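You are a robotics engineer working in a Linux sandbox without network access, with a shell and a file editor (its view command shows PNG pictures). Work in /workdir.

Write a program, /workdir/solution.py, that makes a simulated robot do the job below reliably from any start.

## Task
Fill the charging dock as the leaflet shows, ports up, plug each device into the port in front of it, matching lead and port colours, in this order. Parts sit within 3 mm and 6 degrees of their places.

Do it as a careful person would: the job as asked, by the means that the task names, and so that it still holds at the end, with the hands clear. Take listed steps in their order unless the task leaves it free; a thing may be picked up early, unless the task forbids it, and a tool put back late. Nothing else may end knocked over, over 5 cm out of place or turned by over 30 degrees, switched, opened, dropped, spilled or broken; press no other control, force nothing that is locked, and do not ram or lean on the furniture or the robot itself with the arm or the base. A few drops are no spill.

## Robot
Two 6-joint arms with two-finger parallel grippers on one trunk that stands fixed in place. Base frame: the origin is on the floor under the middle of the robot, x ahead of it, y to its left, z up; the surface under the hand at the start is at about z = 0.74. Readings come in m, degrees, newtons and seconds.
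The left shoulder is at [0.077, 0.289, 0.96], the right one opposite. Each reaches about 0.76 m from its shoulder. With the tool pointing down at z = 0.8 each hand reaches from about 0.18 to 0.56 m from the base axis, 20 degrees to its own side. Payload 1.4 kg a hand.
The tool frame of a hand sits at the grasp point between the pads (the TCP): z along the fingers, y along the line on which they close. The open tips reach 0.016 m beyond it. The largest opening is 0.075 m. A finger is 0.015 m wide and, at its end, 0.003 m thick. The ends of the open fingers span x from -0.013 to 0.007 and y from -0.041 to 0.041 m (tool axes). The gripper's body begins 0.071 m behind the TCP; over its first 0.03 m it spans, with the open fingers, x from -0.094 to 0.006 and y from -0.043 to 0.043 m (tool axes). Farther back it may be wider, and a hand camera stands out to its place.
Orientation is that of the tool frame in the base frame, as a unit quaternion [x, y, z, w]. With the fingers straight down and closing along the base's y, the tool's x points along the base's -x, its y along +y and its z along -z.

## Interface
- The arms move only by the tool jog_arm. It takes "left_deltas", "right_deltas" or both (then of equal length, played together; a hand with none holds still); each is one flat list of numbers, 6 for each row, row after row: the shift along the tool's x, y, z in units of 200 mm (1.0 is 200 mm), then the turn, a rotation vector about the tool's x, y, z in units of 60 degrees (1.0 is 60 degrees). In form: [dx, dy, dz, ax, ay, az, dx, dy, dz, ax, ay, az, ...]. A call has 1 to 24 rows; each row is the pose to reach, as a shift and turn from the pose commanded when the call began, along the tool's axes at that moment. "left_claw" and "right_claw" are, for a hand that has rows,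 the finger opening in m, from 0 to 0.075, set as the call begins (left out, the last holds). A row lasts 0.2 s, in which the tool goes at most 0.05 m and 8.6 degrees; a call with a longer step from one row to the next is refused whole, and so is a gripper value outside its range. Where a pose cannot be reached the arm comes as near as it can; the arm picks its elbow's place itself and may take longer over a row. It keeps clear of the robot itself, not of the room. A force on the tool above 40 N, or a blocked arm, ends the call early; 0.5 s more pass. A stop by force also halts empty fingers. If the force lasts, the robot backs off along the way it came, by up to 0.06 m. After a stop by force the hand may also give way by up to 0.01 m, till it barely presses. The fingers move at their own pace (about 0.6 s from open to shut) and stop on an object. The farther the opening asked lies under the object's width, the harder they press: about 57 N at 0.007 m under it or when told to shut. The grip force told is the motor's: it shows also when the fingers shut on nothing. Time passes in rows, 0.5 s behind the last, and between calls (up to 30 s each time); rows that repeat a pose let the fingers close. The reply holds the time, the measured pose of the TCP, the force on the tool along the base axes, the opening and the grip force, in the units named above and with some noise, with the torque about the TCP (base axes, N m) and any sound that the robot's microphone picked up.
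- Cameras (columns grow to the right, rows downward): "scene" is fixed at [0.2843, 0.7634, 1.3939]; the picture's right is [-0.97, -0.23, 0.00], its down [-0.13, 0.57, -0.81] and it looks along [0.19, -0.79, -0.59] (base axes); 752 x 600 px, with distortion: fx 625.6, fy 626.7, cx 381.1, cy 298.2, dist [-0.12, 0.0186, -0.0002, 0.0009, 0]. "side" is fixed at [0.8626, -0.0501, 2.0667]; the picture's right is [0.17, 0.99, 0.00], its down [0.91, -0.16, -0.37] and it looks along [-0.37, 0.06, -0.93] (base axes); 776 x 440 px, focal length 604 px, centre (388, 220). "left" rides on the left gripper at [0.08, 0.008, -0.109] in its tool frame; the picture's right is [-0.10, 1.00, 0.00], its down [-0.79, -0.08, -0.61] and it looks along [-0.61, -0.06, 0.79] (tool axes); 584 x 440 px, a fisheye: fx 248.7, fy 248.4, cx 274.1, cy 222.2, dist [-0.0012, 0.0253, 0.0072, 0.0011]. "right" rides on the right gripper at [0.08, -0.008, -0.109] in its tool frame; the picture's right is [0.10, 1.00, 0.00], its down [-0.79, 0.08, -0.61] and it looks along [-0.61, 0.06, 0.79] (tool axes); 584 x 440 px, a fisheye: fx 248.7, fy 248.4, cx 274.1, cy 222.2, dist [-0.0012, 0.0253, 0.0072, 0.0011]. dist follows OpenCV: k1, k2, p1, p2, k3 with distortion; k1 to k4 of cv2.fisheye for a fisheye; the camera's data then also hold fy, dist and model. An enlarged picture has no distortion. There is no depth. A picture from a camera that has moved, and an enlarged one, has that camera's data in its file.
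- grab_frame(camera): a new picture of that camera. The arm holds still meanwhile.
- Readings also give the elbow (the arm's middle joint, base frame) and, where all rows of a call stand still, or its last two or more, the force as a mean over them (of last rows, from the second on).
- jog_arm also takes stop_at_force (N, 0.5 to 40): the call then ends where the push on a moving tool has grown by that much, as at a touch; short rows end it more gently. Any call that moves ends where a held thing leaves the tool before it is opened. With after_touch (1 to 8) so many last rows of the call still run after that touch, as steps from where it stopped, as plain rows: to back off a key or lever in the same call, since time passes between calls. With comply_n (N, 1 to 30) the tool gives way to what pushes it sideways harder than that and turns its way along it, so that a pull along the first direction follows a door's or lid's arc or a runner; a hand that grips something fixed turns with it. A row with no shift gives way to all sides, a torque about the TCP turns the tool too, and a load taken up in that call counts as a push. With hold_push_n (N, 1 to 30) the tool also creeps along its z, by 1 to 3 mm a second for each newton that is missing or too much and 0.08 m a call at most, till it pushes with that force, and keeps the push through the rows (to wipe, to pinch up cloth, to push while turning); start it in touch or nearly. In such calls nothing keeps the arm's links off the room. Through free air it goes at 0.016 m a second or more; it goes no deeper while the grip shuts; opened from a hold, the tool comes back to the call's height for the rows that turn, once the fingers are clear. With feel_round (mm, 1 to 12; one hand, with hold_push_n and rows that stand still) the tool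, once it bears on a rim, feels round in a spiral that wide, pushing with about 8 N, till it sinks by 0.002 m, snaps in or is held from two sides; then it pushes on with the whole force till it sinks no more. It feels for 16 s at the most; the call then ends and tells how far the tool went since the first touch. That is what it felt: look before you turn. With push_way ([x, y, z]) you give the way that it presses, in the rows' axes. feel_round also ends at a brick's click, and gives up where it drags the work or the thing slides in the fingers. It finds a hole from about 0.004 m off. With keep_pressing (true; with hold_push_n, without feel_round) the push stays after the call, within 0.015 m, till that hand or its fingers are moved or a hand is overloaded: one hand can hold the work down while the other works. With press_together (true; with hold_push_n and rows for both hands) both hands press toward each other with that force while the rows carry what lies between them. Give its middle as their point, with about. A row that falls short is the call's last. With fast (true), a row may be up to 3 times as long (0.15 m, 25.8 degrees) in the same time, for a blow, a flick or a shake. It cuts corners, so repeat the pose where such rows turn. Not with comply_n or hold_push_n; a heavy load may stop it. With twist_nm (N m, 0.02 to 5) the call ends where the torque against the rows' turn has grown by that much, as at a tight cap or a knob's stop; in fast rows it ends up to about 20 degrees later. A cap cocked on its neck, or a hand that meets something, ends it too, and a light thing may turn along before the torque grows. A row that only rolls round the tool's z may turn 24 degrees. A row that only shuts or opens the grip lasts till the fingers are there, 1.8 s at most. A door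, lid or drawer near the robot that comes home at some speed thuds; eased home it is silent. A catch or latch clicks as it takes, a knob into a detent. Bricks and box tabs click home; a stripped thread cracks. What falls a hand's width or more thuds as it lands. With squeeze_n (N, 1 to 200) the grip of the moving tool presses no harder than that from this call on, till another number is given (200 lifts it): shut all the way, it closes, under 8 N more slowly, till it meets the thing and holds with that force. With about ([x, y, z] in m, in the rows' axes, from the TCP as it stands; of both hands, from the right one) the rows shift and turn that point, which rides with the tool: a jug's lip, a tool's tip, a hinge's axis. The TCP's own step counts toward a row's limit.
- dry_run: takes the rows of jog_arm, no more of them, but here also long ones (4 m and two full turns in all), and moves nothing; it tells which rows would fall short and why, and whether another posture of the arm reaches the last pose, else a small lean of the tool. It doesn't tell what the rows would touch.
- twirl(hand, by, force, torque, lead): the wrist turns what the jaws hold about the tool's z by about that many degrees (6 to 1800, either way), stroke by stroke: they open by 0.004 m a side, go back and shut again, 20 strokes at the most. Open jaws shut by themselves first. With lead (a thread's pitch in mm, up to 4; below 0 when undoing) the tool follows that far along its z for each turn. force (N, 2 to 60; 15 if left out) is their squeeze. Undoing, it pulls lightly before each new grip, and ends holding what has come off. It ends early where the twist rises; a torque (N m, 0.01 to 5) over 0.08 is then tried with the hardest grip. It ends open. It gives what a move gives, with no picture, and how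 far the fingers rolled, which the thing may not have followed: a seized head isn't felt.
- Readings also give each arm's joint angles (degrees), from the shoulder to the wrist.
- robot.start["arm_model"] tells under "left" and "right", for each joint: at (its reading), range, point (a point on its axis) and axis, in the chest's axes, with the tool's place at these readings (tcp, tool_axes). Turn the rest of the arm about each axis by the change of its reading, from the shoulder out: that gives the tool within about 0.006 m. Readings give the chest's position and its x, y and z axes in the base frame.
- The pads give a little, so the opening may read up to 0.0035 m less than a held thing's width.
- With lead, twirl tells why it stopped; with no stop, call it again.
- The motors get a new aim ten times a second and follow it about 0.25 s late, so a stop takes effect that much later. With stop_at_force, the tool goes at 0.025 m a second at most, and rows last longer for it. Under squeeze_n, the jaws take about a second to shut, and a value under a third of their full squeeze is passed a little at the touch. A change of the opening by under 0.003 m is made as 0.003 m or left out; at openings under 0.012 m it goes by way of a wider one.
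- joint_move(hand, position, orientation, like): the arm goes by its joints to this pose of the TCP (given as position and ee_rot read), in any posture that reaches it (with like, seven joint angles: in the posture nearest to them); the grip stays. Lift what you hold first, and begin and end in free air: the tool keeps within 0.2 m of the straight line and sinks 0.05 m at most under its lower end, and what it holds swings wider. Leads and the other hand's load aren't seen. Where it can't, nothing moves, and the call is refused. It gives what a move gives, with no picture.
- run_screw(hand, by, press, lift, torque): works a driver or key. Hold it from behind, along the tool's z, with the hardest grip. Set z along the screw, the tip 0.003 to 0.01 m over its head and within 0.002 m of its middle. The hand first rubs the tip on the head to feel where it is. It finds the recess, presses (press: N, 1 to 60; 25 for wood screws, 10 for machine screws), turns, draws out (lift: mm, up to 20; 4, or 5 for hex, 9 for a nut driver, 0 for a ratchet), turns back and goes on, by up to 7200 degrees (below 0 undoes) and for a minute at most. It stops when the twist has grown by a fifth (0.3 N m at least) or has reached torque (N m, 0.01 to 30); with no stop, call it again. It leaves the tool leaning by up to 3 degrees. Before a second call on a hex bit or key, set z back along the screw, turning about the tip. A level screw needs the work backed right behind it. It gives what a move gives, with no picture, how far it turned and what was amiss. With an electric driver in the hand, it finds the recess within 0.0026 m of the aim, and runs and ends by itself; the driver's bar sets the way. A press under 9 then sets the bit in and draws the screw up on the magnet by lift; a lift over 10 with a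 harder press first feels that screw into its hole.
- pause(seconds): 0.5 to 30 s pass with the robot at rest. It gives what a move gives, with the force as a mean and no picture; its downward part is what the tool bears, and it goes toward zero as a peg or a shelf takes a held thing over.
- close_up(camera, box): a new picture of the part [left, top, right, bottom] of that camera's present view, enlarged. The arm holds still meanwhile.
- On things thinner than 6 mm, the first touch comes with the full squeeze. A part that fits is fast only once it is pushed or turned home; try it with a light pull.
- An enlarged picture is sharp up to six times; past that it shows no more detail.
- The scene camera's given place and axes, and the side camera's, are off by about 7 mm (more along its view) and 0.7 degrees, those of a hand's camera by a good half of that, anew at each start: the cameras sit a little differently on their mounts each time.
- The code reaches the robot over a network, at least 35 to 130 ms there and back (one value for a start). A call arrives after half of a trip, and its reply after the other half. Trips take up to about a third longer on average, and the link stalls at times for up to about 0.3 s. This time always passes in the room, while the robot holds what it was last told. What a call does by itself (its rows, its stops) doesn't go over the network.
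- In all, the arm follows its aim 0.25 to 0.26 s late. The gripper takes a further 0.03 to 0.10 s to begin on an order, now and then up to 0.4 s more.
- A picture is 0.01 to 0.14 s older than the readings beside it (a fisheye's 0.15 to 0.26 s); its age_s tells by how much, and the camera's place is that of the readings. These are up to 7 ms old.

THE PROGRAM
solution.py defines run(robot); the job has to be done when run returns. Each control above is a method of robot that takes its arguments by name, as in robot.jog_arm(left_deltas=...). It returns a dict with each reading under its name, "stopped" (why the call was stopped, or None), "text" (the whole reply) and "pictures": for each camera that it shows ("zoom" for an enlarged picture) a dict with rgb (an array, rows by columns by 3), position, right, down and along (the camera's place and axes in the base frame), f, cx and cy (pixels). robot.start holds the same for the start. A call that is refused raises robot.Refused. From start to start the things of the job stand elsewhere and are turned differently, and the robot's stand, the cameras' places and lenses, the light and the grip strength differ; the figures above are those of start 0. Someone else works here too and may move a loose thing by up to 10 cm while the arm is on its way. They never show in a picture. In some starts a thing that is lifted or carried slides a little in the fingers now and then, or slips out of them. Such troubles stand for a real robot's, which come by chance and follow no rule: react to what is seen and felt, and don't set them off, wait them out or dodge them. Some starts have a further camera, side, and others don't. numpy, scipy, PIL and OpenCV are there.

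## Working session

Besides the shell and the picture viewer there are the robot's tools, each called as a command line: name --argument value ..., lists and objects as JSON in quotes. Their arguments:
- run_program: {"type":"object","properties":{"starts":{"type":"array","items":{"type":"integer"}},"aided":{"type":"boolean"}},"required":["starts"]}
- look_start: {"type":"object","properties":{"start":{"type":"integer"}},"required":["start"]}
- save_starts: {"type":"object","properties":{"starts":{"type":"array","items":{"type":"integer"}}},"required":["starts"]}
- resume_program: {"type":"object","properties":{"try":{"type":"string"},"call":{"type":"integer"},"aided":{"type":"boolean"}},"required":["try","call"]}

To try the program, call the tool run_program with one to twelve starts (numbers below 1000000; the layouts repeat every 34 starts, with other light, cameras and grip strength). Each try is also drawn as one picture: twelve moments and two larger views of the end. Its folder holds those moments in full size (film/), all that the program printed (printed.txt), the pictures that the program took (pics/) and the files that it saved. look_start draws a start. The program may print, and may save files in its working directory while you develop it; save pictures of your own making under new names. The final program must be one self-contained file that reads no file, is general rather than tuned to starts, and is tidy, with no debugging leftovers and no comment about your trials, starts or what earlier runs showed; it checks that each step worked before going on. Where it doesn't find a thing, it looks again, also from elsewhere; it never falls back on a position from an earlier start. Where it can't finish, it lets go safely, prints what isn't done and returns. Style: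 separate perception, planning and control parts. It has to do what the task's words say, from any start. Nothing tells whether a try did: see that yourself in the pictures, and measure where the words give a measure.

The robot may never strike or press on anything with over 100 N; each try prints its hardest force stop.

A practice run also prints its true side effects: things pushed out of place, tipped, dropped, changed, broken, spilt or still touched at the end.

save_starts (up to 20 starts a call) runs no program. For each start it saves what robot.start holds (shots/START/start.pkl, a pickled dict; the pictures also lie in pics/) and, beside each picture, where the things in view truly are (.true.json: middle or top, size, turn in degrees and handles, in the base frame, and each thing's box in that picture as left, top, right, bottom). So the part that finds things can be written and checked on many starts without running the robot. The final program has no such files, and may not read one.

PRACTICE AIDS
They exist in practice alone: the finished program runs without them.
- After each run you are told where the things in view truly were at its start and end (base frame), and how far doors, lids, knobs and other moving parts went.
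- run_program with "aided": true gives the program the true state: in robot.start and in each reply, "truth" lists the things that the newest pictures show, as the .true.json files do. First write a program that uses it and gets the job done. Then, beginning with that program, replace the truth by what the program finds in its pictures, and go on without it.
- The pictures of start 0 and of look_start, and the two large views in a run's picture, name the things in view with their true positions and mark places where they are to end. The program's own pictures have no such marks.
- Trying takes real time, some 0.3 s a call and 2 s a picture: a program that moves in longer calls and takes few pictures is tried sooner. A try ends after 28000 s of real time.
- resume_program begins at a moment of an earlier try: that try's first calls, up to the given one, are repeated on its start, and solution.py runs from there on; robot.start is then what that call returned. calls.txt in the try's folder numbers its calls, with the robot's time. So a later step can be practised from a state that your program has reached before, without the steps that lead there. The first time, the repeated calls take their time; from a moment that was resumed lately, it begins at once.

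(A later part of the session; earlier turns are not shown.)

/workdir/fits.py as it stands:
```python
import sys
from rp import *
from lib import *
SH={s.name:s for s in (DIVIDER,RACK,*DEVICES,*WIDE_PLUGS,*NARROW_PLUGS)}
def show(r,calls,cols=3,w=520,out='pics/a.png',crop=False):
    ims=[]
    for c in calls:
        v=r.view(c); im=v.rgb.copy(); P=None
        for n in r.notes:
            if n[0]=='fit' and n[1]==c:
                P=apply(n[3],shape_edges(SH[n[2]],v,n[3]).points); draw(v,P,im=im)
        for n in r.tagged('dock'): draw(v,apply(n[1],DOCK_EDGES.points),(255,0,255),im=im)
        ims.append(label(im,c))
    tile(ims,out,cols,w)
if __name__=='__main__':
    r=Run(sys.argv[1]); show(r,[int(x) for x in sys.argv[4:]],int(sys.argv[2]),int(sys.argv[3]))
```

```bash
cd /workdir && cat src/90_job.py src/70_arm.py
```

```text
# ======================================================================
# The job
# ======================================================================

class Job:
    PATIENCE, MOST_SECONDS = 10, 24000

    def __init__(self, robot):
        self.arms = [Arm(robot, name, chain) for name, chain in chains_of(robot.start).items()]
        self.arms[0].partner, self.arms[1].partner = self.arms[::-1]
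        self.scene = Scene()
        self.eyes = Eyes(robot, self.arms, self.scene)
        self.hands = Hands(self.scene, self.eyes)
        self.began = time.monotonic()

    @property
    def is_late(self):
        return time.monotonic() - self.began > self.MOST_SECONDS

    @property
    def planners(self):
        return [arm.planner for arm in self.arms]

    def prepare(self):
        if self.scene.dock is None:
            for arm in self.arms:
                self.eyes.park(arm)
            self.eyes.find_dock()
            for camera in self.eyes.fixed:
                camera.register(self.scene.dock)
        for arm in self.arms:
            if len(arm.calibration.sightings) < 6:
                self.eyes.calibrate(arm)
        self.scene.place_stand(np.mean([arm.calibration.displacement() for arm in self.arms], 0))
        if not self.scene.surveyed and self.hands.hold is None:
            self.eyes.survey()

    def cheapest(self, parts, goals, choose, good_enough, without=(), extra=[]):
        """The best choice for any of some parts, by way of more and more stopovers till one is good enough."""
        for relays in (0, 2, 3) if parts[0].shape.is_plug else (0, 1, 3):
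            plans = (itinerary(self.scene, part, goals, relays, self.planners, self.scene.solids(part, *without) + extra) for part in parts)
            best = min(((*choose(plan), plan.part) for plan in plans), key=lambda choice: choice[0])
            if best[0] < (50 if relays else good_enough):
                break
        return best

    def make_room(self, parts, goal, waiting):
        """Moves a device that keeps the arms from some parts or from their goal: aside, or else into its pocket."""
        scene, points = self.scene, [goal.frame[:3, 3]] + [part.middle for part in parts]
        loose = [device for device in scene.devices if device.place not in scene.pockets and device not in parts + waiting]
        loose.sort(key=lambda device: np.linalg.norm(device.middle - points, axis=1).min())
        pockets = {device: pocket for device, pocket in zip(scene.devices, scene.pockets) if device.depth or not scene.empty(scene.slots)}
        groups = [group for count in range(len(loose)) for group in itertools.combinations(loose, count + 1)]
        for group in sorted(groups, key=lambda group: any(device.depth for device in group)):
            moved = [device.shape.solid(pockets[device].frame) for device in group if device in pockets]
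            for extra in (moved, [])[:1 + bool(moved)]:
                if np.isfinite(self.cheapest(parts, [goal], Itinerary.best_grip, 50, group, extra)[0]):
                    device = group[0]
                    print("ROOM", device.shape.name, len(group))
                    for_good = device.depth or (extra and device in pockets)
                    return self.deliver([device], [pockets[device]] if for_good else aside_places(scene, device, points), parts + waiting)
        raise Setback(f"no way for the {parts[0].shape.name}")

    def set_off(self, goals):
        """Puts the held part into a goal, or into the best place on the way there."""
        hold = self.hands.hold
        choose = lambda plan: plan.best_place(self.arms.index(hold.arm), hold.grip, hold.arm.tool)
        cost, place, frame, _ = self.cheapest([hold.part], goals, choose, 9 if hold.part.shape.is_plug else 6)
        print("PUT", round(cost, 1), place in goals, frame[:3, 3] * 1000)
        if np.isinf(cost):
            raise Setback(f"no place for the {hold.part.shape.name}")
        if place.taking:
            print("PASS", hold.arm.name, frame[:3, 2], place.taking.tool[:3, 3] * 1000, place.taking.tool[:3, 2])
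            self.hands.hand_over(frame, place.taking)
        else:
            self.hands.put(place, frame)

    def give_up_hold(self):
        """Puts the held part back in the rack or else on the table; a plug that is caught in its socket is left there."""
        scene, hold, part = self.scene, self.hands.hold, self.hands.hold.part
        if hold.caught_in:
            return self.hands.reseat(hold.caught_in)
        if hold.setbacks < 3 and scene.room_in_rack(part.shape):
            return self.set_off(scene.room_in_rack(part.shape))
        if part.shape.is_plug:
            scene.lead_of(part).haunt, places = scene.lead_of(part).lay_by, lay_bys(scene, part, hold.grip)
        else:
            places = table_places(part, [hold.frame[:3, :3]], spots_near(scene, part, hold.frame[:2, 3], 20), np.arange(0, 180, 30.0))
        plan = Itinerary(part, places, [], 0, self.planners, scene.solids(part))
        cost, _, frame = plan.best_place(self.arms.index(hold.arm), hold.grip, hold.arm.tool)
        print("ASIDE", part.shape.name, round(cost, 1), frame[:3, 3] * 1000, frame[:3, 2])
        if np.isfinite(cost):
            self.hands.lay_aside(frame)
        elif not part.shape.is_plug:
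            self.hands.let_down()

    def advance(self, parts, goals):
        """Takes one of some parts a step on its way to one of some places. Tells whether there is a way."""
        if self.hands.hold is not None and self.hands.hold.part not in parts:
            self.give_up_hold()
            raise Setback("another part was in hand")
        if self.hands.hold is None:
            cost, hand, grip, play, part = self.cheapest(parts, goals, Itinerary.best_grip, 11)
            if np.isinf(cost):
                return False
            print("PICK", part.shape.name, round(cost, 1), self.arms[hand].name, Rotation.from_matrix((part.grip_frame @ grip.tool)[:3, :3] @ DOWN).as_euler("ZYX", True), play)
            if not self.hands.seize(self.arms[hand], part, grip, play):
                return True
            if part.shape.is_plug and part.place in goals:
                self.hands.reseat(part.place)
                return True
            self.hands.lift()
        self.set_off(goals)
        return True

    def deliver(self, parts, goals, waiting=[]):
        """Brings one of some parts into one of some places."""
        for _ in range(10):
            if any(part.sits_in(goals) for part in parts):
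                return
            if not self.advance(parts, goals):
                self.make_room(parts, goals[0], waiting)
        raise Setback(f"the {parts[0].shape.name} does not get to its place")

    def fetch_early(self):
        """Brings closer any device that the dividers would cut off."""
        scene = self.scene
        fence = [DIVIDER.solid(slot.frame) for slot in scene.slots]
        for device, pocket in zip(scene.devices, scene.pockets):
            if not device.depth and np.isinf(self.cheapest([device], [pocket], Itinerary.best_grip, 50, scene.devices, fence)[0]):
                print("EARLY", device.shape.name)
                self.deliver([device], aside_places(scene, device, [scene.dock[:3, 3], scene.rack.middle]))

    def fill_dock(self):
        scene = self.scene
        if not scene.within(scene.slots):
            self.fetch_early()
        for index in reversed(range(len(scene.slots))):
            self.deliver([part for part in scene.dividers if part.place not in scene.slots[index + 1:]], [scene.slots[index]])
        for pocket, device in zip(scene.pockets[::-1], scene.devices[::-1]):
            self.deliver([device], [pocket])

    def rearrange(self, lead):
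        """Lays a lead down before the dock, or at least draws it closer. Tells whether there was a way to."""
        points, yaws = self.eyes.find_cord(lead)
        for arm in self.arms[::-1] if len(points) else ():
            for tug in tugs(self.scene, lead, arm.planner, points, yaws):
                print("TUG", len(points), tug[0][:3, 3] * 1000, Rotation.from_matrix(tug[0][:3, :3] @ DOWN).as_euler("ZYX", True), tug[2].hanging)
                self.hands.tug(arm, lead, *tug)
                return True
            for stroke in rakes(self.scene, lead, arm.planner, points, yaws):
                print("RAKE", len(points), stroke[0][:3, 3] * 1000, Rotation.from_matrix(stroke[0][:3, :3] @ DOWN).as_euler("ZYX", True))
                self.hands.rake(arm, lead, stroke)
                return True
        print("NOTUG", len(points))
        return lead.wide.snapped and self.draw_out(lead)

    def draw_out(self, lead):
        """Frees a narrow plug that can't be found or got at, by lifting the whole lead by its wide one. Tells whether there is a way."""
        cost, hand, grip, play, _ = self.cheapest([lead.wide], [lead.port], Itinerary.best_grip, 50)
        print("DRAW", round(cost, 1))
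        if np.isfinite(cost) and self.hands.seize(self.arms[hand], lead.wide, grip, play):
            self.hands.unplug()
            for tool in hoisting(lead, self.planners[hand], self.arms[hand].tool):
                self.arms[hand].travel(tool, self.scene.obstacles(), pace=0.4)
        return np.isfinite(cost)

    def straighten(self, plug):
        """Stands a device upright that the cord on its plug has tipped in its pocket."""
        for _ in range(3):
            lean, way = self.eyes.lean_of(plug), cage(self.scene, plug, self.planners)
            print("LEAN", lean * 1000, way is not None)
            if np.linalg.norm(lean) < 4.8 * MM or way is None:
                return
            self.hands.nudge(self.arms[way[0]], plug, way[1], -unit(lean))

    def locate(self, lead):
        """Finds a lead's lost plugs. One that stands in its port may be home already."""
        self.eyes.find_plugs(lead)
        for plug, goal in lead.open_ends:
            plug.snapped = plug.place is goal and self.eyes.is_home(plug)

    def connect(self, lead):
        """Puts a lead's wide plug into the dock and its narrow one into the device."""
        device = lead.socket.host
        if lead.attempts % 3 == 2 and not lead.narrow.depth and self.hands.hold is None and not self.eyes.is_home(device):
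            self.eyes.insist(device)
        lead.attempts += bool(lead.open_ends)
        for _ in range(18):
            if self.hands.hold is None:
                self.eyes.inspect()
                if lead.open_ends and lead.open_ends[0][0].frame is None:
                    self.locate(lead)
            if not lead.open_ends:
                return
            if self.is_late:
                break
            plug, goal = lead.open_ends[0]
            if self.hands.hold is None and plug.is_loose_plug:
                if (plug.frame is None or not lead.is_laid_out) and self.rearrange(lead):
                    continue
                if plug.frame is None:
                    raise Setback(f"the {plug.shape.name} is nowhere to be seen")
            if not self.advance([plug], [goal]) and not (plug.is_loose_plug and self.rearrange(lead)):
                raise Setback(f"no way for the {plug.shape.name}")
        raise Setback(f"the {lead.colour} lead does not get to its place")

    def recover(self, setback):
        """Takes stock after a setback. A held part gets one more try in the same grip; a plug only if the arm was at fault."""
        scene, hands = self.scene, self.hands
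        for arm in self.arms:
            arm.planner.mishaps.append(arm.tool)
        hands.take_stock()
        if hands.hold is not None and (hands.hold.setbacks > 1 or (hands.hold.part.shape.is_plug and not isinstance(setback, Stop))):
            self.give_up_hold()
        for lead in scene.leads:
            lead.stir()
        scene.surveyed = hands.hold is not None or all(part.shape.is_plug for part in scene.loose_ends())

    def work(self):
        self.prepare()
        self.fill_dock()
        held = self.hands.hold and self.hands.hold.part
        for lead in sorted(self.scene.leads, key=lambda lead: -1 if held in lead.loose_plugs else lead.attempts // 6):
            self.connect(lead)
        if not self.scene.loose_ends():
            self.straighten(self.scene.leads[0].narrow)
        for arm in self.arms:
            self.eyes.park(arm)
        self.eyes.inspect()

    def do(self):
        """Works till the job is done, or till setback follows setback without any headway."""
        fewest, patience = np.inf, self.PATIENCE
        while patience and self.scene.loose_ends() and not self.is_late:
            try:
                self.work()
            except Setback as setback:  # KEEP
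                print("SETBACK", setback)
                with contextlib.suppress(Setback):
                    self.recover(setback)
            left = len(self.scene.loose_ends())
            fewest, patience = min(left, fewest), self.PATIENCE if left < fewest else patience - 1
        self.finish()
        SNAP(self)

    def finish(self):
        """Lets go of anything held, takes the hands away and tells what is not done."""
        for let_go in (self.give_up_hold, self.hands.let_down):
            if self.hands.hold is not None:
                with contextlib.suppress(Setback):
                    let_go()
        for arm in self.arms:
            with contextlib.suppress(Setback):
                self.eyes.park(arm)
        left = [part.shape.name for part in self.scene.loose_ends()]
        print("Not in place: " + ", ".join(left) if left else "The dock is filled and every device is plugged in.")


def run(robot):
    Job(robot).do()


# ======================================================================
# Control: one arm
# ======================================================================

ROW_UNITS = np.r_[[0.2] * 3, [np.radians(60)] * 3]


class Arm:
    """Moves one arm to true poses and takes pictures with its camera.

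    `offset` is what the calibration was last seen to miss; it fades as the hand goes elsewhere.
    """

    MOST_TRIM, NEGLIGIBLE = spreads(5, 1.5), spreads(0, 0.3)

    def __init__(self, robot, name, chain):
        self.robot, self.name, self.chain = robot, name, chain
        self.lens = View(robot.start["pictures"][name])
        self.calibration = Calibration(chain, inverse(chain.tool) @ self.lens.told)
        self.planner = Planner(chain, self.calibration)
        self.table = self.lens.table
        self.partner, self.heard = None, set()
        self.take(robot.start)
        self.command = self.reading
        self.load = NO_LOAD
        self.offset, self.trim = np.zeros(6), np.zeros(6)

    def take(self, reply):
        rotation = Rotation.from_quat(reply[f"{self.name}_ee_rot"]).as_matrix()
        self.reading = pose(reply[f"{self.name}_position"], rotation)
        self.opening = float(np.clip(reply[f"{self.name}_width"], 0, WIDE_OPEN))
        self.force, self.squeeze = np.array(reply[f"{self.name}_ft_force"]), reply[f"{self.name}_finger_force"]
        self.angles = np.array(reply[f"{self.name}_joint angles"])[JOINTS]
        self.heard |= {sound for sound in ("snap", "pop") if sound in str(reply.get("heard"))}

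    @property
    def tool(self):
        """Where the tool truly is."""
        return nudged(self.calibration.true_tool(self.reading), self.offset)

    @property
    def aim(self):
        """Where the tool would be if nothing held it back."""
        return nudged(self.calibration.true_tool(self.command), self.offset)

    def solids(self):
        return self.planner.solids(self.tool, self.opening)

    def play(self, tools, rest=1, claw=None, **options):
        """Runs through true poses, one a row, and never stretches the arm fully."""
        tools = np.concatenate([tools] + [tools[-1:]] * rest) @ inverse(nudged(np.eye(4), self.offset))
        if claw is not None:
            options[f"{self.name}_claw"] = float(np.clip(claw, 0, WIDE_OPEN))
        return self.jog(self.chain.drawn_in(self.calibration.reading_for(tools), 1.5 * MM), **options)

    def jog(self, readings, **options):
        """Runs through poses as the motors read them. Tells whether it got to the end; a hard knock is a setback."""
        for rows in np.array_split(readings, -(-len(readings) // 24)):
            deltas = (gap(self.command, rows) / ROW_UNITS).ravel().tolist()
            try:
                reply = self.robot.jog_arm(**{f"{self.name}_deltas": deltas}, **options)
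            except self.robot.Refused as refusal:
                raise Stop(f"the {self.name} arm refused a move: {refusal}") from None
            self.take(reply)
            self.command = rows[-1]
            if reply["stopped"] or "out of reach" in reply["text"]:
                self.command = self.reading
                if reply["stopped"] and "as much as was asked" in reply["stopped"]:
                    return False
                raise Stop(f"the {self.name} arm was stopped: {reply['stopped'] or 'out of reach'}")
        return True

    def slide(self, tool, step=12 * MM, **options):
        """Goes straight to a pose."""
        return self.play(line(self.aim, tool, step), **options)

    def bend_elbow(self):
        """Bends the elbow the right way again if it has gone past straight."""
        if self.angles[2] < self.chain.zero[2] + 2:
            bends = np.linspace(0, self.chain.zero[2] + 16 - self.angles[2], 16)
            tools = self.chain.forward(self.angles + np.c_[bends] * (0, -0.55, 1, 0, 0, 0))
            self.jog(tools @ inverse(tools[0]) @ self.reading)

    def travel(self, tool, solids, pace=1.0):
        """Goes to a pose by a free way."""
        self.bend_elbow()
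        corners = self.planner.route(self.aim, tool, solids + self.partner.solids(), self.opening, self.load)
        legs = [self.planner.sweep(a, b, pace * 42 * MM, pace * 7.5) for a, b in zip(corners, corners[1:])]
        rows = np.concatenate([np.concatenate([leg, leg[-1:]]) for leg in legs])
        distances, angles = apart(self.aim, rows)
        offsets = np.minimum.accumulate(np.exp(-(distances / 0.12) ** 2 - (angles / 45) ** 2))[:, None] * self.offset
        self.offset, self.trim = offsets[-1], np.zeros(6)
        self.play(nudged(rows, self.offset - offsets))
        self.catch_up(tool)

    def catch_up(self, tool, most_lag=4 * MM, most_degrees=0.8):
        """Goes on to the pose last aimed at if the arm rests far off it, as it does after a stop."""
        distance, angle = apart(self.command, self.reading)
        if distance > most_lag or angle > most_degrees:
            self.command = self.reading
            self.slide(tool)

    def settle(self, tool, swing_degrees=1.0):
        """Goes to a pose close by, rocks the joints' friction off there and makes up for any sag."""
        rocking = ((-1) ** np.arange(9) * np.linspace(1, 0, 9))[:, None] * spreads(0, swing_degrees)
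        for _ in range(2):
            self.play(np.concatenate([line(self.aim, tool, 6 * MM), nudged(tool, rocking)]), rest=0)
            lag = gap(self.command, self.reading)
            if np.all(np.abs(lag) < spreads(1.5, 0.5)):
                return
            trim = np.clip(self.trim + 0.8 * lag, -self.MOST_TRIM, self.MOST_TRIM)
            self.command, self.trim = nudged(self.command, trim - self.trim), trim

    def make_up(self, point=np.eye(4), share=1.0):
        """Adds to the coming moves a share of what a frame on the hand lags behind its aim, but for the last bit of its turn."""
        lag = gap(self.command @ point, self.reading @ point)
        lag -= np.clip(lag, -self.NEGLIGIBLE, self.NEGLIGIBLE)
        self.command = nudged(self.command @ point, lag * share) @ inverse(point)

    def set_fingers(self, opening):
        """A stop may halt the fingers, so they are then told once more."""
        try:
            self.play(self.aim[None], rest=3, claw=opening)
        except Stop:
            self.play(self.aim[None], rest=3, claw=opening)

    def reopen(self, opening, solids):
        """Changes the opening of empty fingers, first rising till they have the room."""
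        if abs(opening - self.opening) > 3 * MM:
            tools = shifted(self.aim, lattice((0, -0.03), [0], (0, 0.025, 0.05, 0.09)))
            room = np.min([self.planner.clearance(tools, solids, width) for width in np.linspace(self.opening, opening, 7)], 0)
            best = np.where(self.planner.slack(tools) > 2, np.minimum(room, 7 * MM), -1).argmax()
            if best:
                self.travel(tools[best], solids)
            self.set_fingers(opening)

    def rise(self, solids):
        """Goes up, and a little back if it must, till the hand is well clear."""
        tools = shifted(self.aim, lattice((0, -0.03), [0], np.arange(0, 0.17, 0.02)))
        room = np.minimum(self.planner.clearance(tools, solids, self.opening, self.load), Planner.MARGIN)
        best = np.where(self.planner.slack(tools) > 2, room, -1).argmax()
        if best:
            self.slide(tools[best], 20 * MM)

    def placed(self, view):
        view.frame = self.tool @ self.calibration.mount
        view.blockers = [solid.placed(self.tool) for solid in gripper_solids(self.opening)] + self.partner.solids()
        return view

    def posed(self, picture):
        view = View(picture, self.table)
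        self.reading = view.told @ inverse(self.calibration.nominal_mount)
        return self.placed(view)

    def ready(self):
        """The camera as it is now, for telling what it would see."""
        return self.placed(self.lens)

    def trust(self, view):
        """Takes the hand's pose from a view of its camera that has been set right."""
        self.offset = gap(self.calibration.true_tool(self.reading), view.frame @ inverse(self.calibration.mount))
        self.placed(view)

    def glance(self):
        """A wide picture."""
        return self.posed(self.robot.grab_frame(camera=self.name)["pictures"][self.name])

    def look(self, points, margin=6):
        """A close picture of some points, as far as the camera covers them."""
        box = self.ready().box_around(points, margin)
        return self.posed(self.robot.close_up(camera=self.name, box=box)["pictures"]["zoom"])
```

```bash
cd /workdir && cat src/36_fit.py src/38_leads.py src/40_scene.py
```

```text
# ======================================================================
# Perception: measuring a part whose pose is roughly known
# ======================================================================

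FINE_REACHES = (4 * MM, 3 * MM, 2 * MM, 1.2 * MM, 0.8 * MM)
WIDE_REACHES = (11 * MM, 7 * MM, *FINE_REACHES)


def fit_part(views, shape, guess, pivot, prior, others, reaches=FINE_REACHES):
    """Fits a part's edges. `prior` tells how far it may shift and turn along the axes of the `pivot` frame."""
    inside = inverse(pivot) @ guess
    fit = fit_pose(views, lambda view, frame: shape_edges(shape, view, frame @ inside, others).placed(inside),
                   pivot, prior, reaches)
    carry = adjoint(inside)
    return Fit(fit.frame @ inside, carry.T @ fit.information @ carry, fit.support, fit.count)


def best_fit(views, shape, guess, pivot, prior, slack, others, enough, tries=20):
    """Fits a part near its guessed pose. Unless that has `enough` support, climbs on in steps as long as `slack`."""
    best, inside = fit_part(views, shape, guess, pivot, prior, others, FINE_REACHES[1:]), inverse(pivot) @ guess
    to_beat = best.support + 0.1
    for attempt, step in enumerate(np.random.default_rng(0).normal(size=(tries, 6)) * slack):
        if best.support > (0.86 if attempt else enough):
            break
        start = nudged(best.frame @ inverse(inside), step * (attempt > 0))
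        fit = fit_part(views, shape, start @ inside, start, slack, others, WIDE_REACHES[min(attempt, 1):])
        merit = fit.support - 0.008 * np.sum((gap(pivot, fit.frame @ inverse(inside)) / slack) ** 2)
        if merit > to_beat and fit.count > 0.9 * best.count:
            best, to_beat = fit, merit + 0.03
    return best


def port_up(view, shape, frame, others):
    """A device's pose, turned end for end if the view shows that its port is at the other end."""
    ends = frame, frame @ pose(shape.size[2] * Z, turn(X, 180))
    for end, other_end in (ends, ends[::-1]):
        rim = socket_edges(shape)
        points = apply(end, rim.points)
        if unit(view.eye - points[0]) @ end[:3, 2] > 0.4 and view.sees(points, others).all():
            found = match_edges(view, rim, end, 2.5 * MM, faintest=9.0)
            return end if len(found.points) > 0.4 * found.sought else other_end
    return frame


def colour_share(views, shape, frame, others):
    """How much of what the views show of a part's place has the part's colour."""
    block = shape.body
    points = apply(frame, block.centre + lattice(*[(-0.3, -0.1, 0.1, 0.3)] * 3) * block.size)
    ratios = np.vstack([view.sample(view.project(points[view.sees(points, others)])) / view.table for view in views])
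    return float(np.mean(likeness(ratios, block.tint) > 0.08 + likeness(ratios, "table"))) if len(ratios) else 0.0


def anchor(view, edges, others, shift_mm):
    """Moves a view so that edges of known place show where they belong. Tells whether that worked."""
    edges = edges[view.sees(edges.points, others)]
    if len(edges.points) < 25:
        return False
    middle = pose(edges.points.mean(0))
    model = edges.placed(inverse(middle))
    fit = fit_pose([view], lambda *_: model, middle, spreads(shift_mm, 0.15 * shift_mm), (2.2 * shift_mm * MM, *FINE_REACHES))
    print("   anchor", round(fit.support, 2), fit.count, gap(middle, fit.frame) * U)
    if fit.support > 0.5:
        view.frame = middle @ inverse(fit.frame) @ view.frame
    return fit.support > 0.5


def anchor_at_socket(view, mouth, others, shift_mm):
    """Moves a view across its line of sight so that a socket's dark hole shows where it belongs.

    Tells how clearly the hole shows, up to 1; if it doesn't, that is 0 and the view stays.
    """
    edges = Edges.rectangle((0, 0, 0), SOCKET_HOLE, corner=0.3 * MM, step=0.5 * MM)
    sides = edges.across @ (1, 2, 0)
    edges = edges.placed(mouth)
    seen = view.sees(edges.points, others) & (unit(view.eye - mouth[:3, 3])[2] > 0.12)
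    scale = view.focal[0] / (inverse(view.frame) @ mouth)[2, 3]
    steps = np.arange(-2.5, 2.51, 1 / 30) * shift_mm * MM
    shifts = lattice(steps, steps, [0])
    light = np.log(view.image.mean(-1) + 10)
    rim, hole = (view.sample(view.project(edges.points + out * MM * edges.across) + scale * shifts[:, None, :2], light) for out in (0.35, -0.55))
    contrast = np.tanh((rim - hole) / 0.2)
    means = [contrast[:, seen & (sides == side)].mean(1) for side in set(sides[seen]) if np.sum(seen & (sides == side)) > 2]
    if len(means) < 2:
        return 0.0
    merit = (np.mean(means, 0) + np.min(means, 0)) / 2 - 0.02 * (np.linalg.norm(shifts, axis=1) / (shift_mm * MM)) ** 2
    best = (merit > merit.max() - 0.04) & (np.linalg.norm(shifts - shifts[merit.argmax()], axis=1) < 0.6 * MM)
    print("   socket", round(merit.max(), 2), len(means), shifts[best].mean(0)[:2] * 1000)
    if merit.max() < 0.6:
        return 0.0
    view.frame = view.frame @ pose(-shifts[best].mean(0))
    return merit.max()


# ======================================================================
# Perception: leads
# ======================================================================

def plug_pivot(shape, frame):
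    """A level frame in the middle of a lying plug, with x along its length."""
    return flat_pose(*apply(frame, shape.body.centre), heading(frame[:3, 2]))


def plug_poses(shape, views, evidence, spot, others):
    """Likely poses of a plug near a spot, each with a merit that grows with its colour's and its edges' agreement."""
    low, high = np.maximum(spot - 0.045, (-1, -1, TABLE_Z + 3 * MM)), spot + (0.045, 0.045, 0.025)
    for score, frame, rests in search(shape, evidence, low, high, ROLLING, tumbling=True):
        prior = spreads([2, 2, 1.5], [6, 2 if rests else 5, 5])
        fits = [fit_part([view], shape, frame, plug_pivot(shape, frame), prior, others, FINE_REACHES[1:4]) for view in views]
        yield score + 0.1 * rests + sum(fit.support * fit.count for fit in fits) / max(sum(fit.count for fit in fits), 40), frame


def squared(shape, frame):
    """The pose that closing fingers give a lying plug: rolled flat or on edge, and down on the table if that is near."""
    stance = LYING[int(abs(frame[2, 0]) < 0.84 * abs(frame[2, 1]))]
    pitch = np.degrees(np.arcsin(frame[2, 2]))
    stance = turn(-Y, pitch * (abs(pitch) > 8)) @ stance
    middle = apply(frame, shape.body.centre)
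    level = middle[2] - np.abs(stance[2]) @ shape.body.size / 2
    propped = TABLE_Z + 9 * MM * max(stance[2, 2], 0)
    return resting(shape, stance, middle, heading(frame[:3, 2]), propped if level < propped + 8 * MM else level)


def cord_filters(yaw):
    """Weights, on a grid of millimetres, that average along a cord and over the strip on either side of it."""
    cells = lattice(range(-13, 14), range(-13, 14), [0]) @ turn(Z, yaw)
    along, across = (cells[:, k].reshape(27, 27) for k in (0, 1))
    bands = [np.clip(half + 0.5 - np.abs(across - middle), 0, 1) * (np.abs(along) < 7.5) for middle, half in ((0, 1), (-7, 2.5), (7, 2.5))]
    return [(band / band.sum()).astype(np.float32) for band in bands]


def cord_points(views, colour, low, high, solids):
    """Points where all views that see them show a cord on the table with room beside it, and its direction there."""
    grid, yaws = level_grid((low[0], high[0]), (low[1], high[1]), TABLE_Z + CORD_RADIUS, MM), np.arange(0, 180, 15.0)
    sharp, weakest, voters = 0.0, 1.0, 0
    for view in views:
        ratios = view.sample(view.project(grid)) / view.table
        own, table = likeness(ratios, colour), likeness(ratios, "table")
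        anything = np.max([likeness(ratios, name) for name in (*COLOURS, "black")], 0)
        own, anything = ((layer / (layer + table + 0.12)).astype(np.float32) for layer in (own, anything))
        ridges = []
        for middle, *sides in map(cord_filters, yaws):
            ridges.append(cv2.filter2D(own, -1, middle) - np.maximum(*(cv2.filter2D(anything, -1, side) for side in sides)))
        seen = ndimage.minimum_filter(np.kron(view.sees(grid[::4, ::4], solids), np.ones((4, 4), bool))[:len(grid), :grid.shape[1]], 13)
        sharp = sharp + np.maximum(ridges, 0) * seen
        weakest = np.minimum(weakest, np.where(seen, ndimage.maximum_filter(np.array(ridges), (3, 5, 5), mode="wrap"), 1))
        voters = voters + seen
    merit = sharp / np.maximum(voters, 1) * (weakest > 0.17) * (voters >= min(2, len(views)))
    best = merit.max(0)
    peaks = (best == ndimage.maximum_filter(best, 5)) & (best > 0.17)
    return grid[peaks], yaws[merit.argmax(0)[peaks]]


def cord_across_ring(view, mouth, others):
    """The share of the inner edge of a port's ring that a cord covers."""
    inside = lattice(range(-8, 9), range(-11, 12), [0])
    inside = inside[np.any(np.abs(inside) > (7, 10, 0), 1)] * MM
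    pairs = np.array([apply(mouth, inside), apply(mouth, inside * (1.55, 1.4, 1))])
    pairs = pairs[:, view.sees(pairs, others).all(0)]
    if pairs.shape[1] < 20:
        return 0.0
    steps = np.diff(np.log1p(view.sample(view.project(pairs))), axis=0)[0]
    usual = np.median(steps, 0)
    return np.mean(steps @ usual < 0.5 * usual @ usual)


def cord_above_port(view, mouth, colour, others):
    """The share of the room just above a port of the dock that a cord takes, as far as it shows against the dock's top."""
    pixels = view.project(apply(mouth, lattice((-6, 0, 6), range(-11, 12), range(12)) * MM))
    backdrop, ratios = view.on_level(pixels, mouth[2, 3]), view.sample(pixels) / view.table
    inside_ring = np.min(RING_SIZE[:2] / 2 - np.abs(apply(inverse(mouth), backdrop)[:, :2]), 1)
    plain = (np.abs(inside_ring - 2 * MM) > 4.5 * MM) & view.sees(backdrop, others)
    return np.sum(plain & (likeness(ratios, colour) > np.maximum(likeness(ratios, "dock"), 0.05))) / max(plain.sum(), 50)


def cord_at_fingertip(view, tool, opening, colour):
    """The greatest share that a cord takes of the picture just around either fingertip."""
    tips = apply(tool, FINGERTIP[:, None] + np.c_[[-1, 1]] * (opening / 2 + 1.5 * MM) * Y).reshape(-1, 1, 3)
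    around = lattice(range(-4, 5), range(-4, 5), [0]) * MM @ view.frame[:3, :3].T
    ratios = view.sample(view.project(tips + around)) / view.table
    return np.mean(likeness(ratios, colour) > np.maximum(likeness(ratios, "table"), 0.05), 1).max()


# ======================================================================
# Perception: what is known of the table
# ======================================================================

UNEXPLORED = Solid.box(pose((0.5, 0, 0.81)), (0.64, 1.2, 0.15))
TABLE_AREA = np.array([(0.17, -0.66), (0.8, 0.62)])


class Canopy:
    """The room that the cord of a seated plug may take up: a mound around the plug's tail."""

    def __init__(self, tail):
        self.top = tail + 0.04 * Z
        self.corners = self.top + lattice((-0.15, 0.15), (-0.15, 0.15), (-0.3, 0))

    def distance(self, points):
        """How high points are above the mound."""
        aside = np.linalg.norm((points - self.top)[..., :2], axis=-1)
        return points[..., 2] - self.top[2] + 2 * np.maximum(aside - 0.045, 0)


@dataclass(eq=False)
class Place:
    """Where a part can be left: on the table, `depth` deep in its `host` or else in the dock, or to the other hand's `taking`."""
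    seat: np.ndarray
    depth: float = 0.0
    host: "Part" = None
    fee: float = 0.0
    taking: "Grip" = None

    @property
    def frame(self):
        return self.seat if self.host is None else self.host.frame @ self.seat

    @property
    def is_socket(self):
        return self.host is not None and self.host.shape.has_port

    @property
    def most_tilt(self):
        """How far from upright a hand may work here."""
        return 58 if self.depth else 100

    @property
    def mouth(self):
        return self.frame @ pose(self.depth * Z)


@dataclass(eq=False)
class Part:
    """A loose thing. It has no frame while it is lost or held, and no place unless it was left in one."""
    shape: Shape
    frame: np.ndarray = None
    place: Place = None
    snapped: bool = False

    @property
    def middle(self):
        return apply(self.frame, self.shape.body.centre)

    @property
    def tail(self):
        return apply(self.frame, self.shape.size[2] * Z)

    @property
    def depth(self):
        return self.place.depth if self.place else 0.0

    @property
    def solid(self):
        return self.shape.solid(self.frame)

    @property
    def standing(self):
        return self.frame is not None and self.frame[2, 2] > 0.9

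    @property
    def is_loose_plug(self):
        return self.shape.is_plug and not self.depth

    @property
    def grip_frame(self):
        """The pose to plan a grip on."""
        return squared(self.shape, self.frame) if self.is_loose_plug else self.frame

    def sits_in(self, places):
        """Whether the part is in one of some places, the right way up and all the way down."""
        if self.place not in places or not self.standing:
            return False
        return self.snapped if self.shape.is_plug else abs(self.height) < 3 * MM

    @property
    def height(self):
        """How far the part stands above its place."""
        return (inverse(self.place.frame) @ self.frame)[2, 3]

    def forget(self):
        self.frame, self.place, self.snapped = None, None, False


@dataclass(eq=False)
class Lead:
    """A lead's plugs, the dock's port and the device's socket that they belong in, and the `haunt` to look for them first."""
    wide: Part
    narrow: Part
    port: Place
    socket: Place
    haunt: np.ndarray = None
    tugs: int = 0
    attempts: int = 0

    @property
    def colour(self):
        return self.wide.shape.body.tint

    @property
    def ends(self):
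        return (self.wide, self.port), (self.narrow, self.socket)

    @property
    def open_ends(self):
        return [(plug, goal) for plug, goal in self.ends if not plug.sits_in([goal])]

    @property
    def loose_plugs(self):
        return [plug for plug in (self.wide, self.narrow) if plug.is_loose_plug]

    @property
    def lost_plugs(self):
        return [plug for plug in self.loose_plugs if plug.frame is None]

    @property
    def waiting_spot(self):
        """Where on the table a plug's tip is handiest: toward the right shoulder, with the cord stretched out from the port."""
        port = self.port.frame[:3, 3]
        back = np.clip(port[0] - 0.21, 0.2, 0.25)
        return np.array([port[0] - back, port[1] - np.sqrt(0.27 ** 2 - back ** 2), TABLE_Z])

    @property
    def outward(self):
        return unit((self.waiting_spot - self.port.frame[:3, 3]) * (1, 1, 0))

    @property
    def lay_by(self):
        return self.waiting_spot - 0.07 * self.outward

    @property
    def haunts(self):
        """Where a lead that has been handled is likely to be, each as a middle and half a width."""
        bay = (self.port.frame + self.socket.frame)[:3, 3] / 2 - 0.03 * X
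        return [] if self.haunt is None else [(self.haunt, 0.09), (self.lay_by, 0.16), (bay, 0.13)]

    @property
    def is_laid_out(self):
        """Whether the narrow plug will stay within reach when the wide one is taken to its port."""
        if len(self.loose_plugs) < 2 or self.tugs >= 3:
            return True
        return self.narrow.frame is not None and np.linalg.norm(self.narrow.middle - self.waiting_spot) < 0.085

    def tether(self, plug=None):
        """Where the cord leaves a seated plug, other than the given one; None if there is none."""
        tails = [other.tail for other, _ in self.ends if other.depth and other is not plug]
        return tails[0] if tails else None

    def can_reach(self, point):
        return self.tether() is None or np.linalg.norm(point - self.tether()) < LEAD_LENGTH

    @property
    def tips(self):
        return np.array([plug.frame[:3, 3] for plug in self.loose_plugs if plug.frame is not None])

    def distance_to_tips(self, points):
        return np.linalg.norm(points[:, None] - self.tips, axis=-1).min(1)

    def place_at(self, plug, frame):
        """The port that a plug stands in if it has some pose, or else None."""
        goal = dict(self.ends)[plug]
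        return goal if frame[2, 2] > 0.9 and apart(frame, goal.frame)[0] < 10 * MM else None

    def adopt(self, options, least_merit):
        """Gives the lost plugs the best poses on offer that go together. Tells whether none is lost then."""
        for merit, frame, plug in sorted(options, key=lambda option: -option[0]):
            gaps = [np.linalg.norm(apply(frame, plug.shape.body.centre) - other.middle) for other, _ in self.ends if other.frame is not None]
            if merit > least_merit and plug.frame is None and all(11 * MM < length < LEAD_LENGTH for length in gaps):
                plug.frame, plug.place = frame, self.place_at(plug, frame)
                print("  plug", plug.shape.name, round(merit, 2), frame[:3, 3] * 1000, frame[:3, 2], frame[2, 0].round(2))
        return not self.lost_plugs

    def stir(self):
        """Forgets where the loose plugs were: the cord drags them along."""
        for plug in self.loose_plugs:
            plug.forget()


class Scene:
    """The dock and the parts, in a base frame that is pinned to the dock."""

    def __init__(self):
        self.dock, self.slots, self.pockets, self.leads = None, [], [], []
        self.rack = Part(RACK)
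        self.rack_slots = [Place(slot, RACK.size[2] - slot[2, 3], self.rack) for slot in RACK_SLOTS]
        self.dividers = [Part(DIVIDER, None, place) for place in self.rack_slots[1:]]
        self.devices = [Part(DEVICES[0], None, self.rack_slots[0])] + [Part(shape) for shape in DEVICES[1:]]
        self.plugs, self.stand = [], ROBOT_STAND
        self.cells = level_grid(*TABLE_AREA.T, TABLE_Z, 4 * MM)
        self.bare = np.zeros(self.cells.shape[:2], bool)
        self.surveyed = False

    @property
    def parts(self):
        return [self.rack, *self.dividers, *self.devices, *self.plugs]

    def set_dock(self, frame):
        self.dock = frame
        self.slots, self.pockets, ports = (
            [Place(frame @ pose((x, y, -depth)), depth) for y in ys]
            for x, ys, depth in ((ROW_X, SLOT_Y, SLOT_DEPTH), (ROW_X, BAY_Y, POCKET_DEPTH), (PORT_X, BAY_Y, WIDE_PLUGS[0].tip)))
        for wide, narrow, port, device in zip(WIDE_PLUGS, NARROW_PLUGS, ports, self.devices):
            socket = Place(pose((device.shape.size[2] - narrow.tip) * Z), narrow.tip, device)
            self.leads.append(Lead(Part(wide), Part(narrow), port, socket))
            self.plugs += self.leads[-1].loose_plugs

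    def place_stand(self, shift):
        self.stand = [solid.placed(pose(shift)) for solid in ROBOT_STAND]

    def set_rack(self, frame):
        """Puts the rack somewhere, with all that stands in it."""
        self.rack.frame = frame
        for part in self.within(self.rack_slots):
            part.frame = part.place.frame

    def loose_ends(self):
        """What is not done yet."""
        ends = [(part, self.slots) for part in self.dividers]
        ends += [(part, self.pockets[k:k + 1]) for k, part in enumerate(self.devices)]
        ends += [(plug, [goal]) for lead in self.leads for plug, goal in lead.ends]
        return [part for part, goals in ends if not part.sits_in(goals)]

    def lead_of(self, plug):
        return next(lead for lead in self.leads if plug in (lead.wide, lead.narrow))

    def within(self, places):
        return [part for part in self.parts if part.place in places]

    def empty(self, places):
        return [place for place in places if not any(part.place is place for part in self.parts)]

    def room_in_rack(self, shape):
        """The rack's empty slots that take a part."""
        return self.empty({DEVICES[0]: self.rack_slots[:1], DIVIDER: self.rack_slots[1:]}.get(shape, []))

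    def solids(self, *without):
        """Everything of known place, but for some parts."""
        solids = [part.solid for part in self.parts if part.frame is not None and part not in without]
        if self.dock is not None:
            solids += [solid.placed(self.dock) for solid in DOCK_SOLIDS]
        return solids + self.stand

    def canopies(self):
        return [Canopy(plug.tail) for plug in self.plugs if plug.depth]

    def stalks(self):
        """The first stretch of cord above each seated plug."""
        return [Solid.rod(plug.tail, plug.tail + 0.025 * Z, 10 * MM) for plug in self.plugs if plug.depth]

    def obstacles(self, *without):
        """What an arm has to keep clear of: till the next survey after a surprise, that is the whole table."""
        return self.solids(*without) + self.canopies() + [UNEXPLORED] * (not self.surveyed)

    def landmarks(self, place, view):
        """The edges of what a deep place is in."""
        host = place.host
        if host is None:
            return DOCK_EDGES.placed(self.dock)
        edges = shape_edges(host.shape, view, host.frame)
        return (Edges.join([edges, RACK_EDGES]) if host is self.rack else edges).placed(host.frame)

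    def note_bare(self, view):
        """Keeps track of where nothing lies on the table."""
        ratios = cv2.GaussianBlur(view.image, (0, 0), 0.8) / view.table
        other = np.max([likeness(ratios, name) for name in (*COLOURS, "black")], 0)
        bare = view.sample(view.project(self.cells), (other < 0.1 + 1.5 * likeness(ratios, "table")).astype(np.float32))
        seen = view.sees(self.cells, self.solids())
        self.bare[seen] = bare[seen] > 0.5

    def free_spots(self, part, room):
        """Points of the table with nothing else within some distance."""
        free = self.bare.copy()
        if part.frame is not None:
            free |= part.solid.distance(self.cells + 3 * MM * Z) < 8 * MM
        for solid in self.solids(part):
            free &= solid.distance(self.cells + 3 * MM * Z) > 6 * MM
        spots = ndimage.distance_transform_edt(np.pad(free, 1), 4 * MM)[1:-1, 1:-1] > room
        return self.cells[::7, ::7][spots[::7, ::7]]
```

```bash
cd /workdir && cat jb.py | head -60; cat o.sh; grep -n "GONE" -B14 -A3 runs/049_start95/out.txt | cut -c1-170 | head -70
```

```text
"""helper: job snapshots"""
import pickle
from fits import *
import lib
lib.NOTES=[]
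_src=open('exp/log.py').read().split('import pickle as _pk, builtins')[0]
exec(_src)
def job_at(r,call):
    S=pickle.load(open(r.d+'/snaps.pkl','rb')); k=max(x for x in S if x<=call)
    return load_job(S[k],None,vars(lib))
#!/bin/bash
# o.sh RUN from to [exclude]
awk -F'[][]' -v a=$2 -v b=$3 '$2>=a && $2<=b' runs/$1/out.txt | grep -vE "anchor|socket |home |lean |touch |brush |cord |side |align |${4:-XXXX}" | cut -c1-140
874-[1435]    anchor 0.7 114 [-0.52 -0.17  0.14 -0.02 -0.08  0.02]
875-[1435]   seated wide red plug 0.78 0.42 [-0.09  0.11  0.72  0.63  0.   -0.84]
876-[1437]    anchor 0.7 153 [-0.96 -0.28  0.26 -0.07 -0.09 -0.12]
877-[1437]   seated wide red plug 0.86 1.0 [-0.12 -0.34  0.2  -0.21  0.07 -0.39]
878-[1440]    anchor 0.19 10 [ 2.07  0.55  0.89 -0.01  0.09  0.03]
879-[1440]   seated narrow red plug 0.36 0.52 [-0.31 -0.19  0.02  0.33 -0.23  0.1 ]
880-[1442]   seated narrow red plug 0.37 0.36 [-0.11 -0.95 -0.57  0.01  0.24  0.1 ]
881-[1444]    anchor 0.29 12 [ 3.91  2.62  1.86 -0.02  0.   -0.17]
882-[1444]   seated narrow red plug 0.14 0.5 [-0.02  0.14 -0.24 -0.25  0.16  0.05]
883-[1448]    anchor 0.39 16 [-1.29  0.75 -0.32  0.19  0.07  0.02]
884-[1448]   seated narrow red plug 0.24 0.39 [ 0.17  0.2   0.69 -0.3   0.33 -0.17]
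885-[1450]    anchor 0.86 51 [-1.07  8.47 -0.98 -0.03 -0.12  0.03]
886-[1450]   seated narrow red plug 0.6 1.0 [ 0.52  0.15  1.17 -0.07 -0.61 -0.4 ]
887-[1452]   seated narrow red plug 0.21 0.12 [-0.27 -0.53 -1.03  0.48 -0.21  0.08]
888:[1452] GONE narrow red plug
889-[1454]    anchor 0.79 163 [ 0.31  0.18 -0.49 -0.08  0.02 -0.09]
890-[1454]   seated wide white plug 0.91 0.98 [-0.07 -0.24  0.58  0.34  0.18 -1.23]
891-[1456]    anchor 0.95 52 [-1.39  2.11 -1.3   0.23 -0.03  0.17]
--
895-[1460]    anchor 0.82 42 [-0.41  1.06 -2.72  0.49 -0.07  0.73]
896-[1460]   seated narrow blue plug 0.86 1.0 [-0.46 -0.03  0.52 -0.8   1.82  1.08]
897-[1462]    anchor 0.89 110 [-0.26  0.89 -0.45  0.05  0.02  0.14]
898-[1462]   seated wide yellow plug 0.5 0.0 [ 1.64  1.28  0.53 -2.6   0.22  0.11]
899-[1464]    anchor 0.82 142 [-0.65  1.8   0.7   0.29 -0.38  0.48]
900-[1464]   seated wide yellow plug 0.46 0.25 [ 0.09 -0.39  1.17  0.08  0.02  0.03]
901-[1466]    anchor 0.67 160 [-0.19 -0.46  0.77 -0.12 -0.35 -0.05]
902-[1466]   seated wide yellow plug 0.38 0.23 [0.17 0.05 0.78 0.01 0.1  0.08]
903-[1471]    anchor 0.83 136 [ 0.72 -0.6   0.8   0.06  0.04  0.17]
904-[1471]   seated wide yellow plug 0.33 0.31 [ 0.37 -0.48  1.61  0.13  0.12 -0.06]
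905-[1473]    anchor 0.66 146 [ 0.79  0.72  0.07 -0.03 -0.07  0.06]
906-[1473]   seated wide yellow plug 0.3 0.19 [ 0.17  0.26  0.63 -0.19  0.01 -0.13]
907-[1475]    anchor 0.76 115 [-0.18 -0.81 -0.09  0.18 -0.15 -0.02]
908-[1475]   seated wide yellow plug 0.31 0.19 [-1.18 -0.07  1.04  0.03 -0.52  0.25]
909:[1475] GONE wide yellow plug
910-[1477]    anchor 0.9 36 [-1.31 -2.55 -0.42  0.09 -0.14 -0.03]
911-[1477]   seated narrow yellow plug 0.79 1.0 [-0.31 -0.12  0.4  -0.17  0.7  -0.69]
912-[1486]   spot yellow [ 462.36 -171.82  807.75]
```

```bash
cd /workdir && cat ed.py; sed -n 1,60p fits.py; cat mock.py | head -50; grep -c "seated narrow" runs/0{36,48,49}_*/out.txt | grep -v ":0"
```

```text
def sub(f,a,b,n=1):
    f='/workdir/src/'+f+'.py'; s=open(f).read(); assert s.count(a)>=1,(f,a); assert n!=1 or s.count(a)==1,('many',f,a); open(f,'w').write(s.replace(a,b))
def cut(f,a,b,new):
    """replace from the start of a up to (not including) b; b=None means to the end"""
    f='/workdir/src/'+f+'.py'; s=open(f).read(); assert s.count(a)==1,(f,a,s.count(a)); i=s.index(a); j=len(s) if b is None else s.index(b,i+1); open(f,'w').write(s[:i]+new+s[j:])
def add(f,new): open('/workdir/src/'+f+'.py','a').write(new)
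import sys
from rp import *
from lib import *
SH={s.name:s for s in (DIVIDER,RACK,*DEVICES,*WIDE_PLUGS,*NARROW_PLUGS)}
def show(r,calls,cols=3,w=520,out='pics/a.png',crop=False):
    ims=[]
    for c in calls:
        v=r.view(c); im=v.rgb.copy(); P=None
        for n in r.notes:
            if n[0]=='fit' and n[1]==c:
                P=apply(n[3],shape_edges(SH[n[2]],v,n[3]).points); draw(v,P,im=im)
        for n in r.tagged('dock'): draw(v,apply(n[1],DOCK_EDGES.points),(255,0,255),im=im)
        ims.append(label(im,c))
    tile(ims,out,cols,w)
if __name__=='__main__':
    r=Run(sys.argv[1]); show(r,[int(x) for x in sys.argv[4:]],int(sys.argv[2]),int(sys.argv[3]))
"""kinematic stand-in: pictures are not available"""
from jb import *
from scipy.spatial.transform import Rotation
np.set_printoptions(suppress=True,precision=2,linewidth=200)
lib.U=np.r_[[1000]*3,[57.3]*3]
class Mock:
    class Refused(Exception): pass
    def __init__(s,job): s.job=job; s.n=0
    def jog_arm(s,**kw):
        a=[a for a in s.job.arms if a.name+'_deltas' in kw][0]; n=a.name; s.n+=1
        d=np.array(kw[n+'_deltas']).reshape(-1,6)*lib.ROW_UNITS
        rows=np.concatenate([a.command[None],lib.nudged(a.command,d)]); dist,ang=lib.apart(rows[:-1],rows[1:])
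        if dist.max()>0.05 or ang.max()>8.6: raise s.Refused(f'{dist.max()} {ang.max()}')
        t=rows[-1]; q=np.zeros(7); q[lib.JOINTS]=a.chain.solve(t)[0]
        return {n+'_position':t[:3,3],n+'_ee_rot':Rotation.from_matrix(t[:3,:3]).as_quat(),n+'_width':kw.get(n+'_claw',a.opening),n+'_ft_force':[0,0,0],n+'_finger_force':8,n+'_joint angles':q,'stopped':None,'text':''}
def mocked(r,call):
    job=job_at(r,call); m=Mock(job)
    for a in job.arms: a.robot=m
    return job
runs/048_start82/out.txt:5
runs/049_start101/out.txt:3
runs/049_start94/out.txt:18
runs/049_start95/out.txt:9
```

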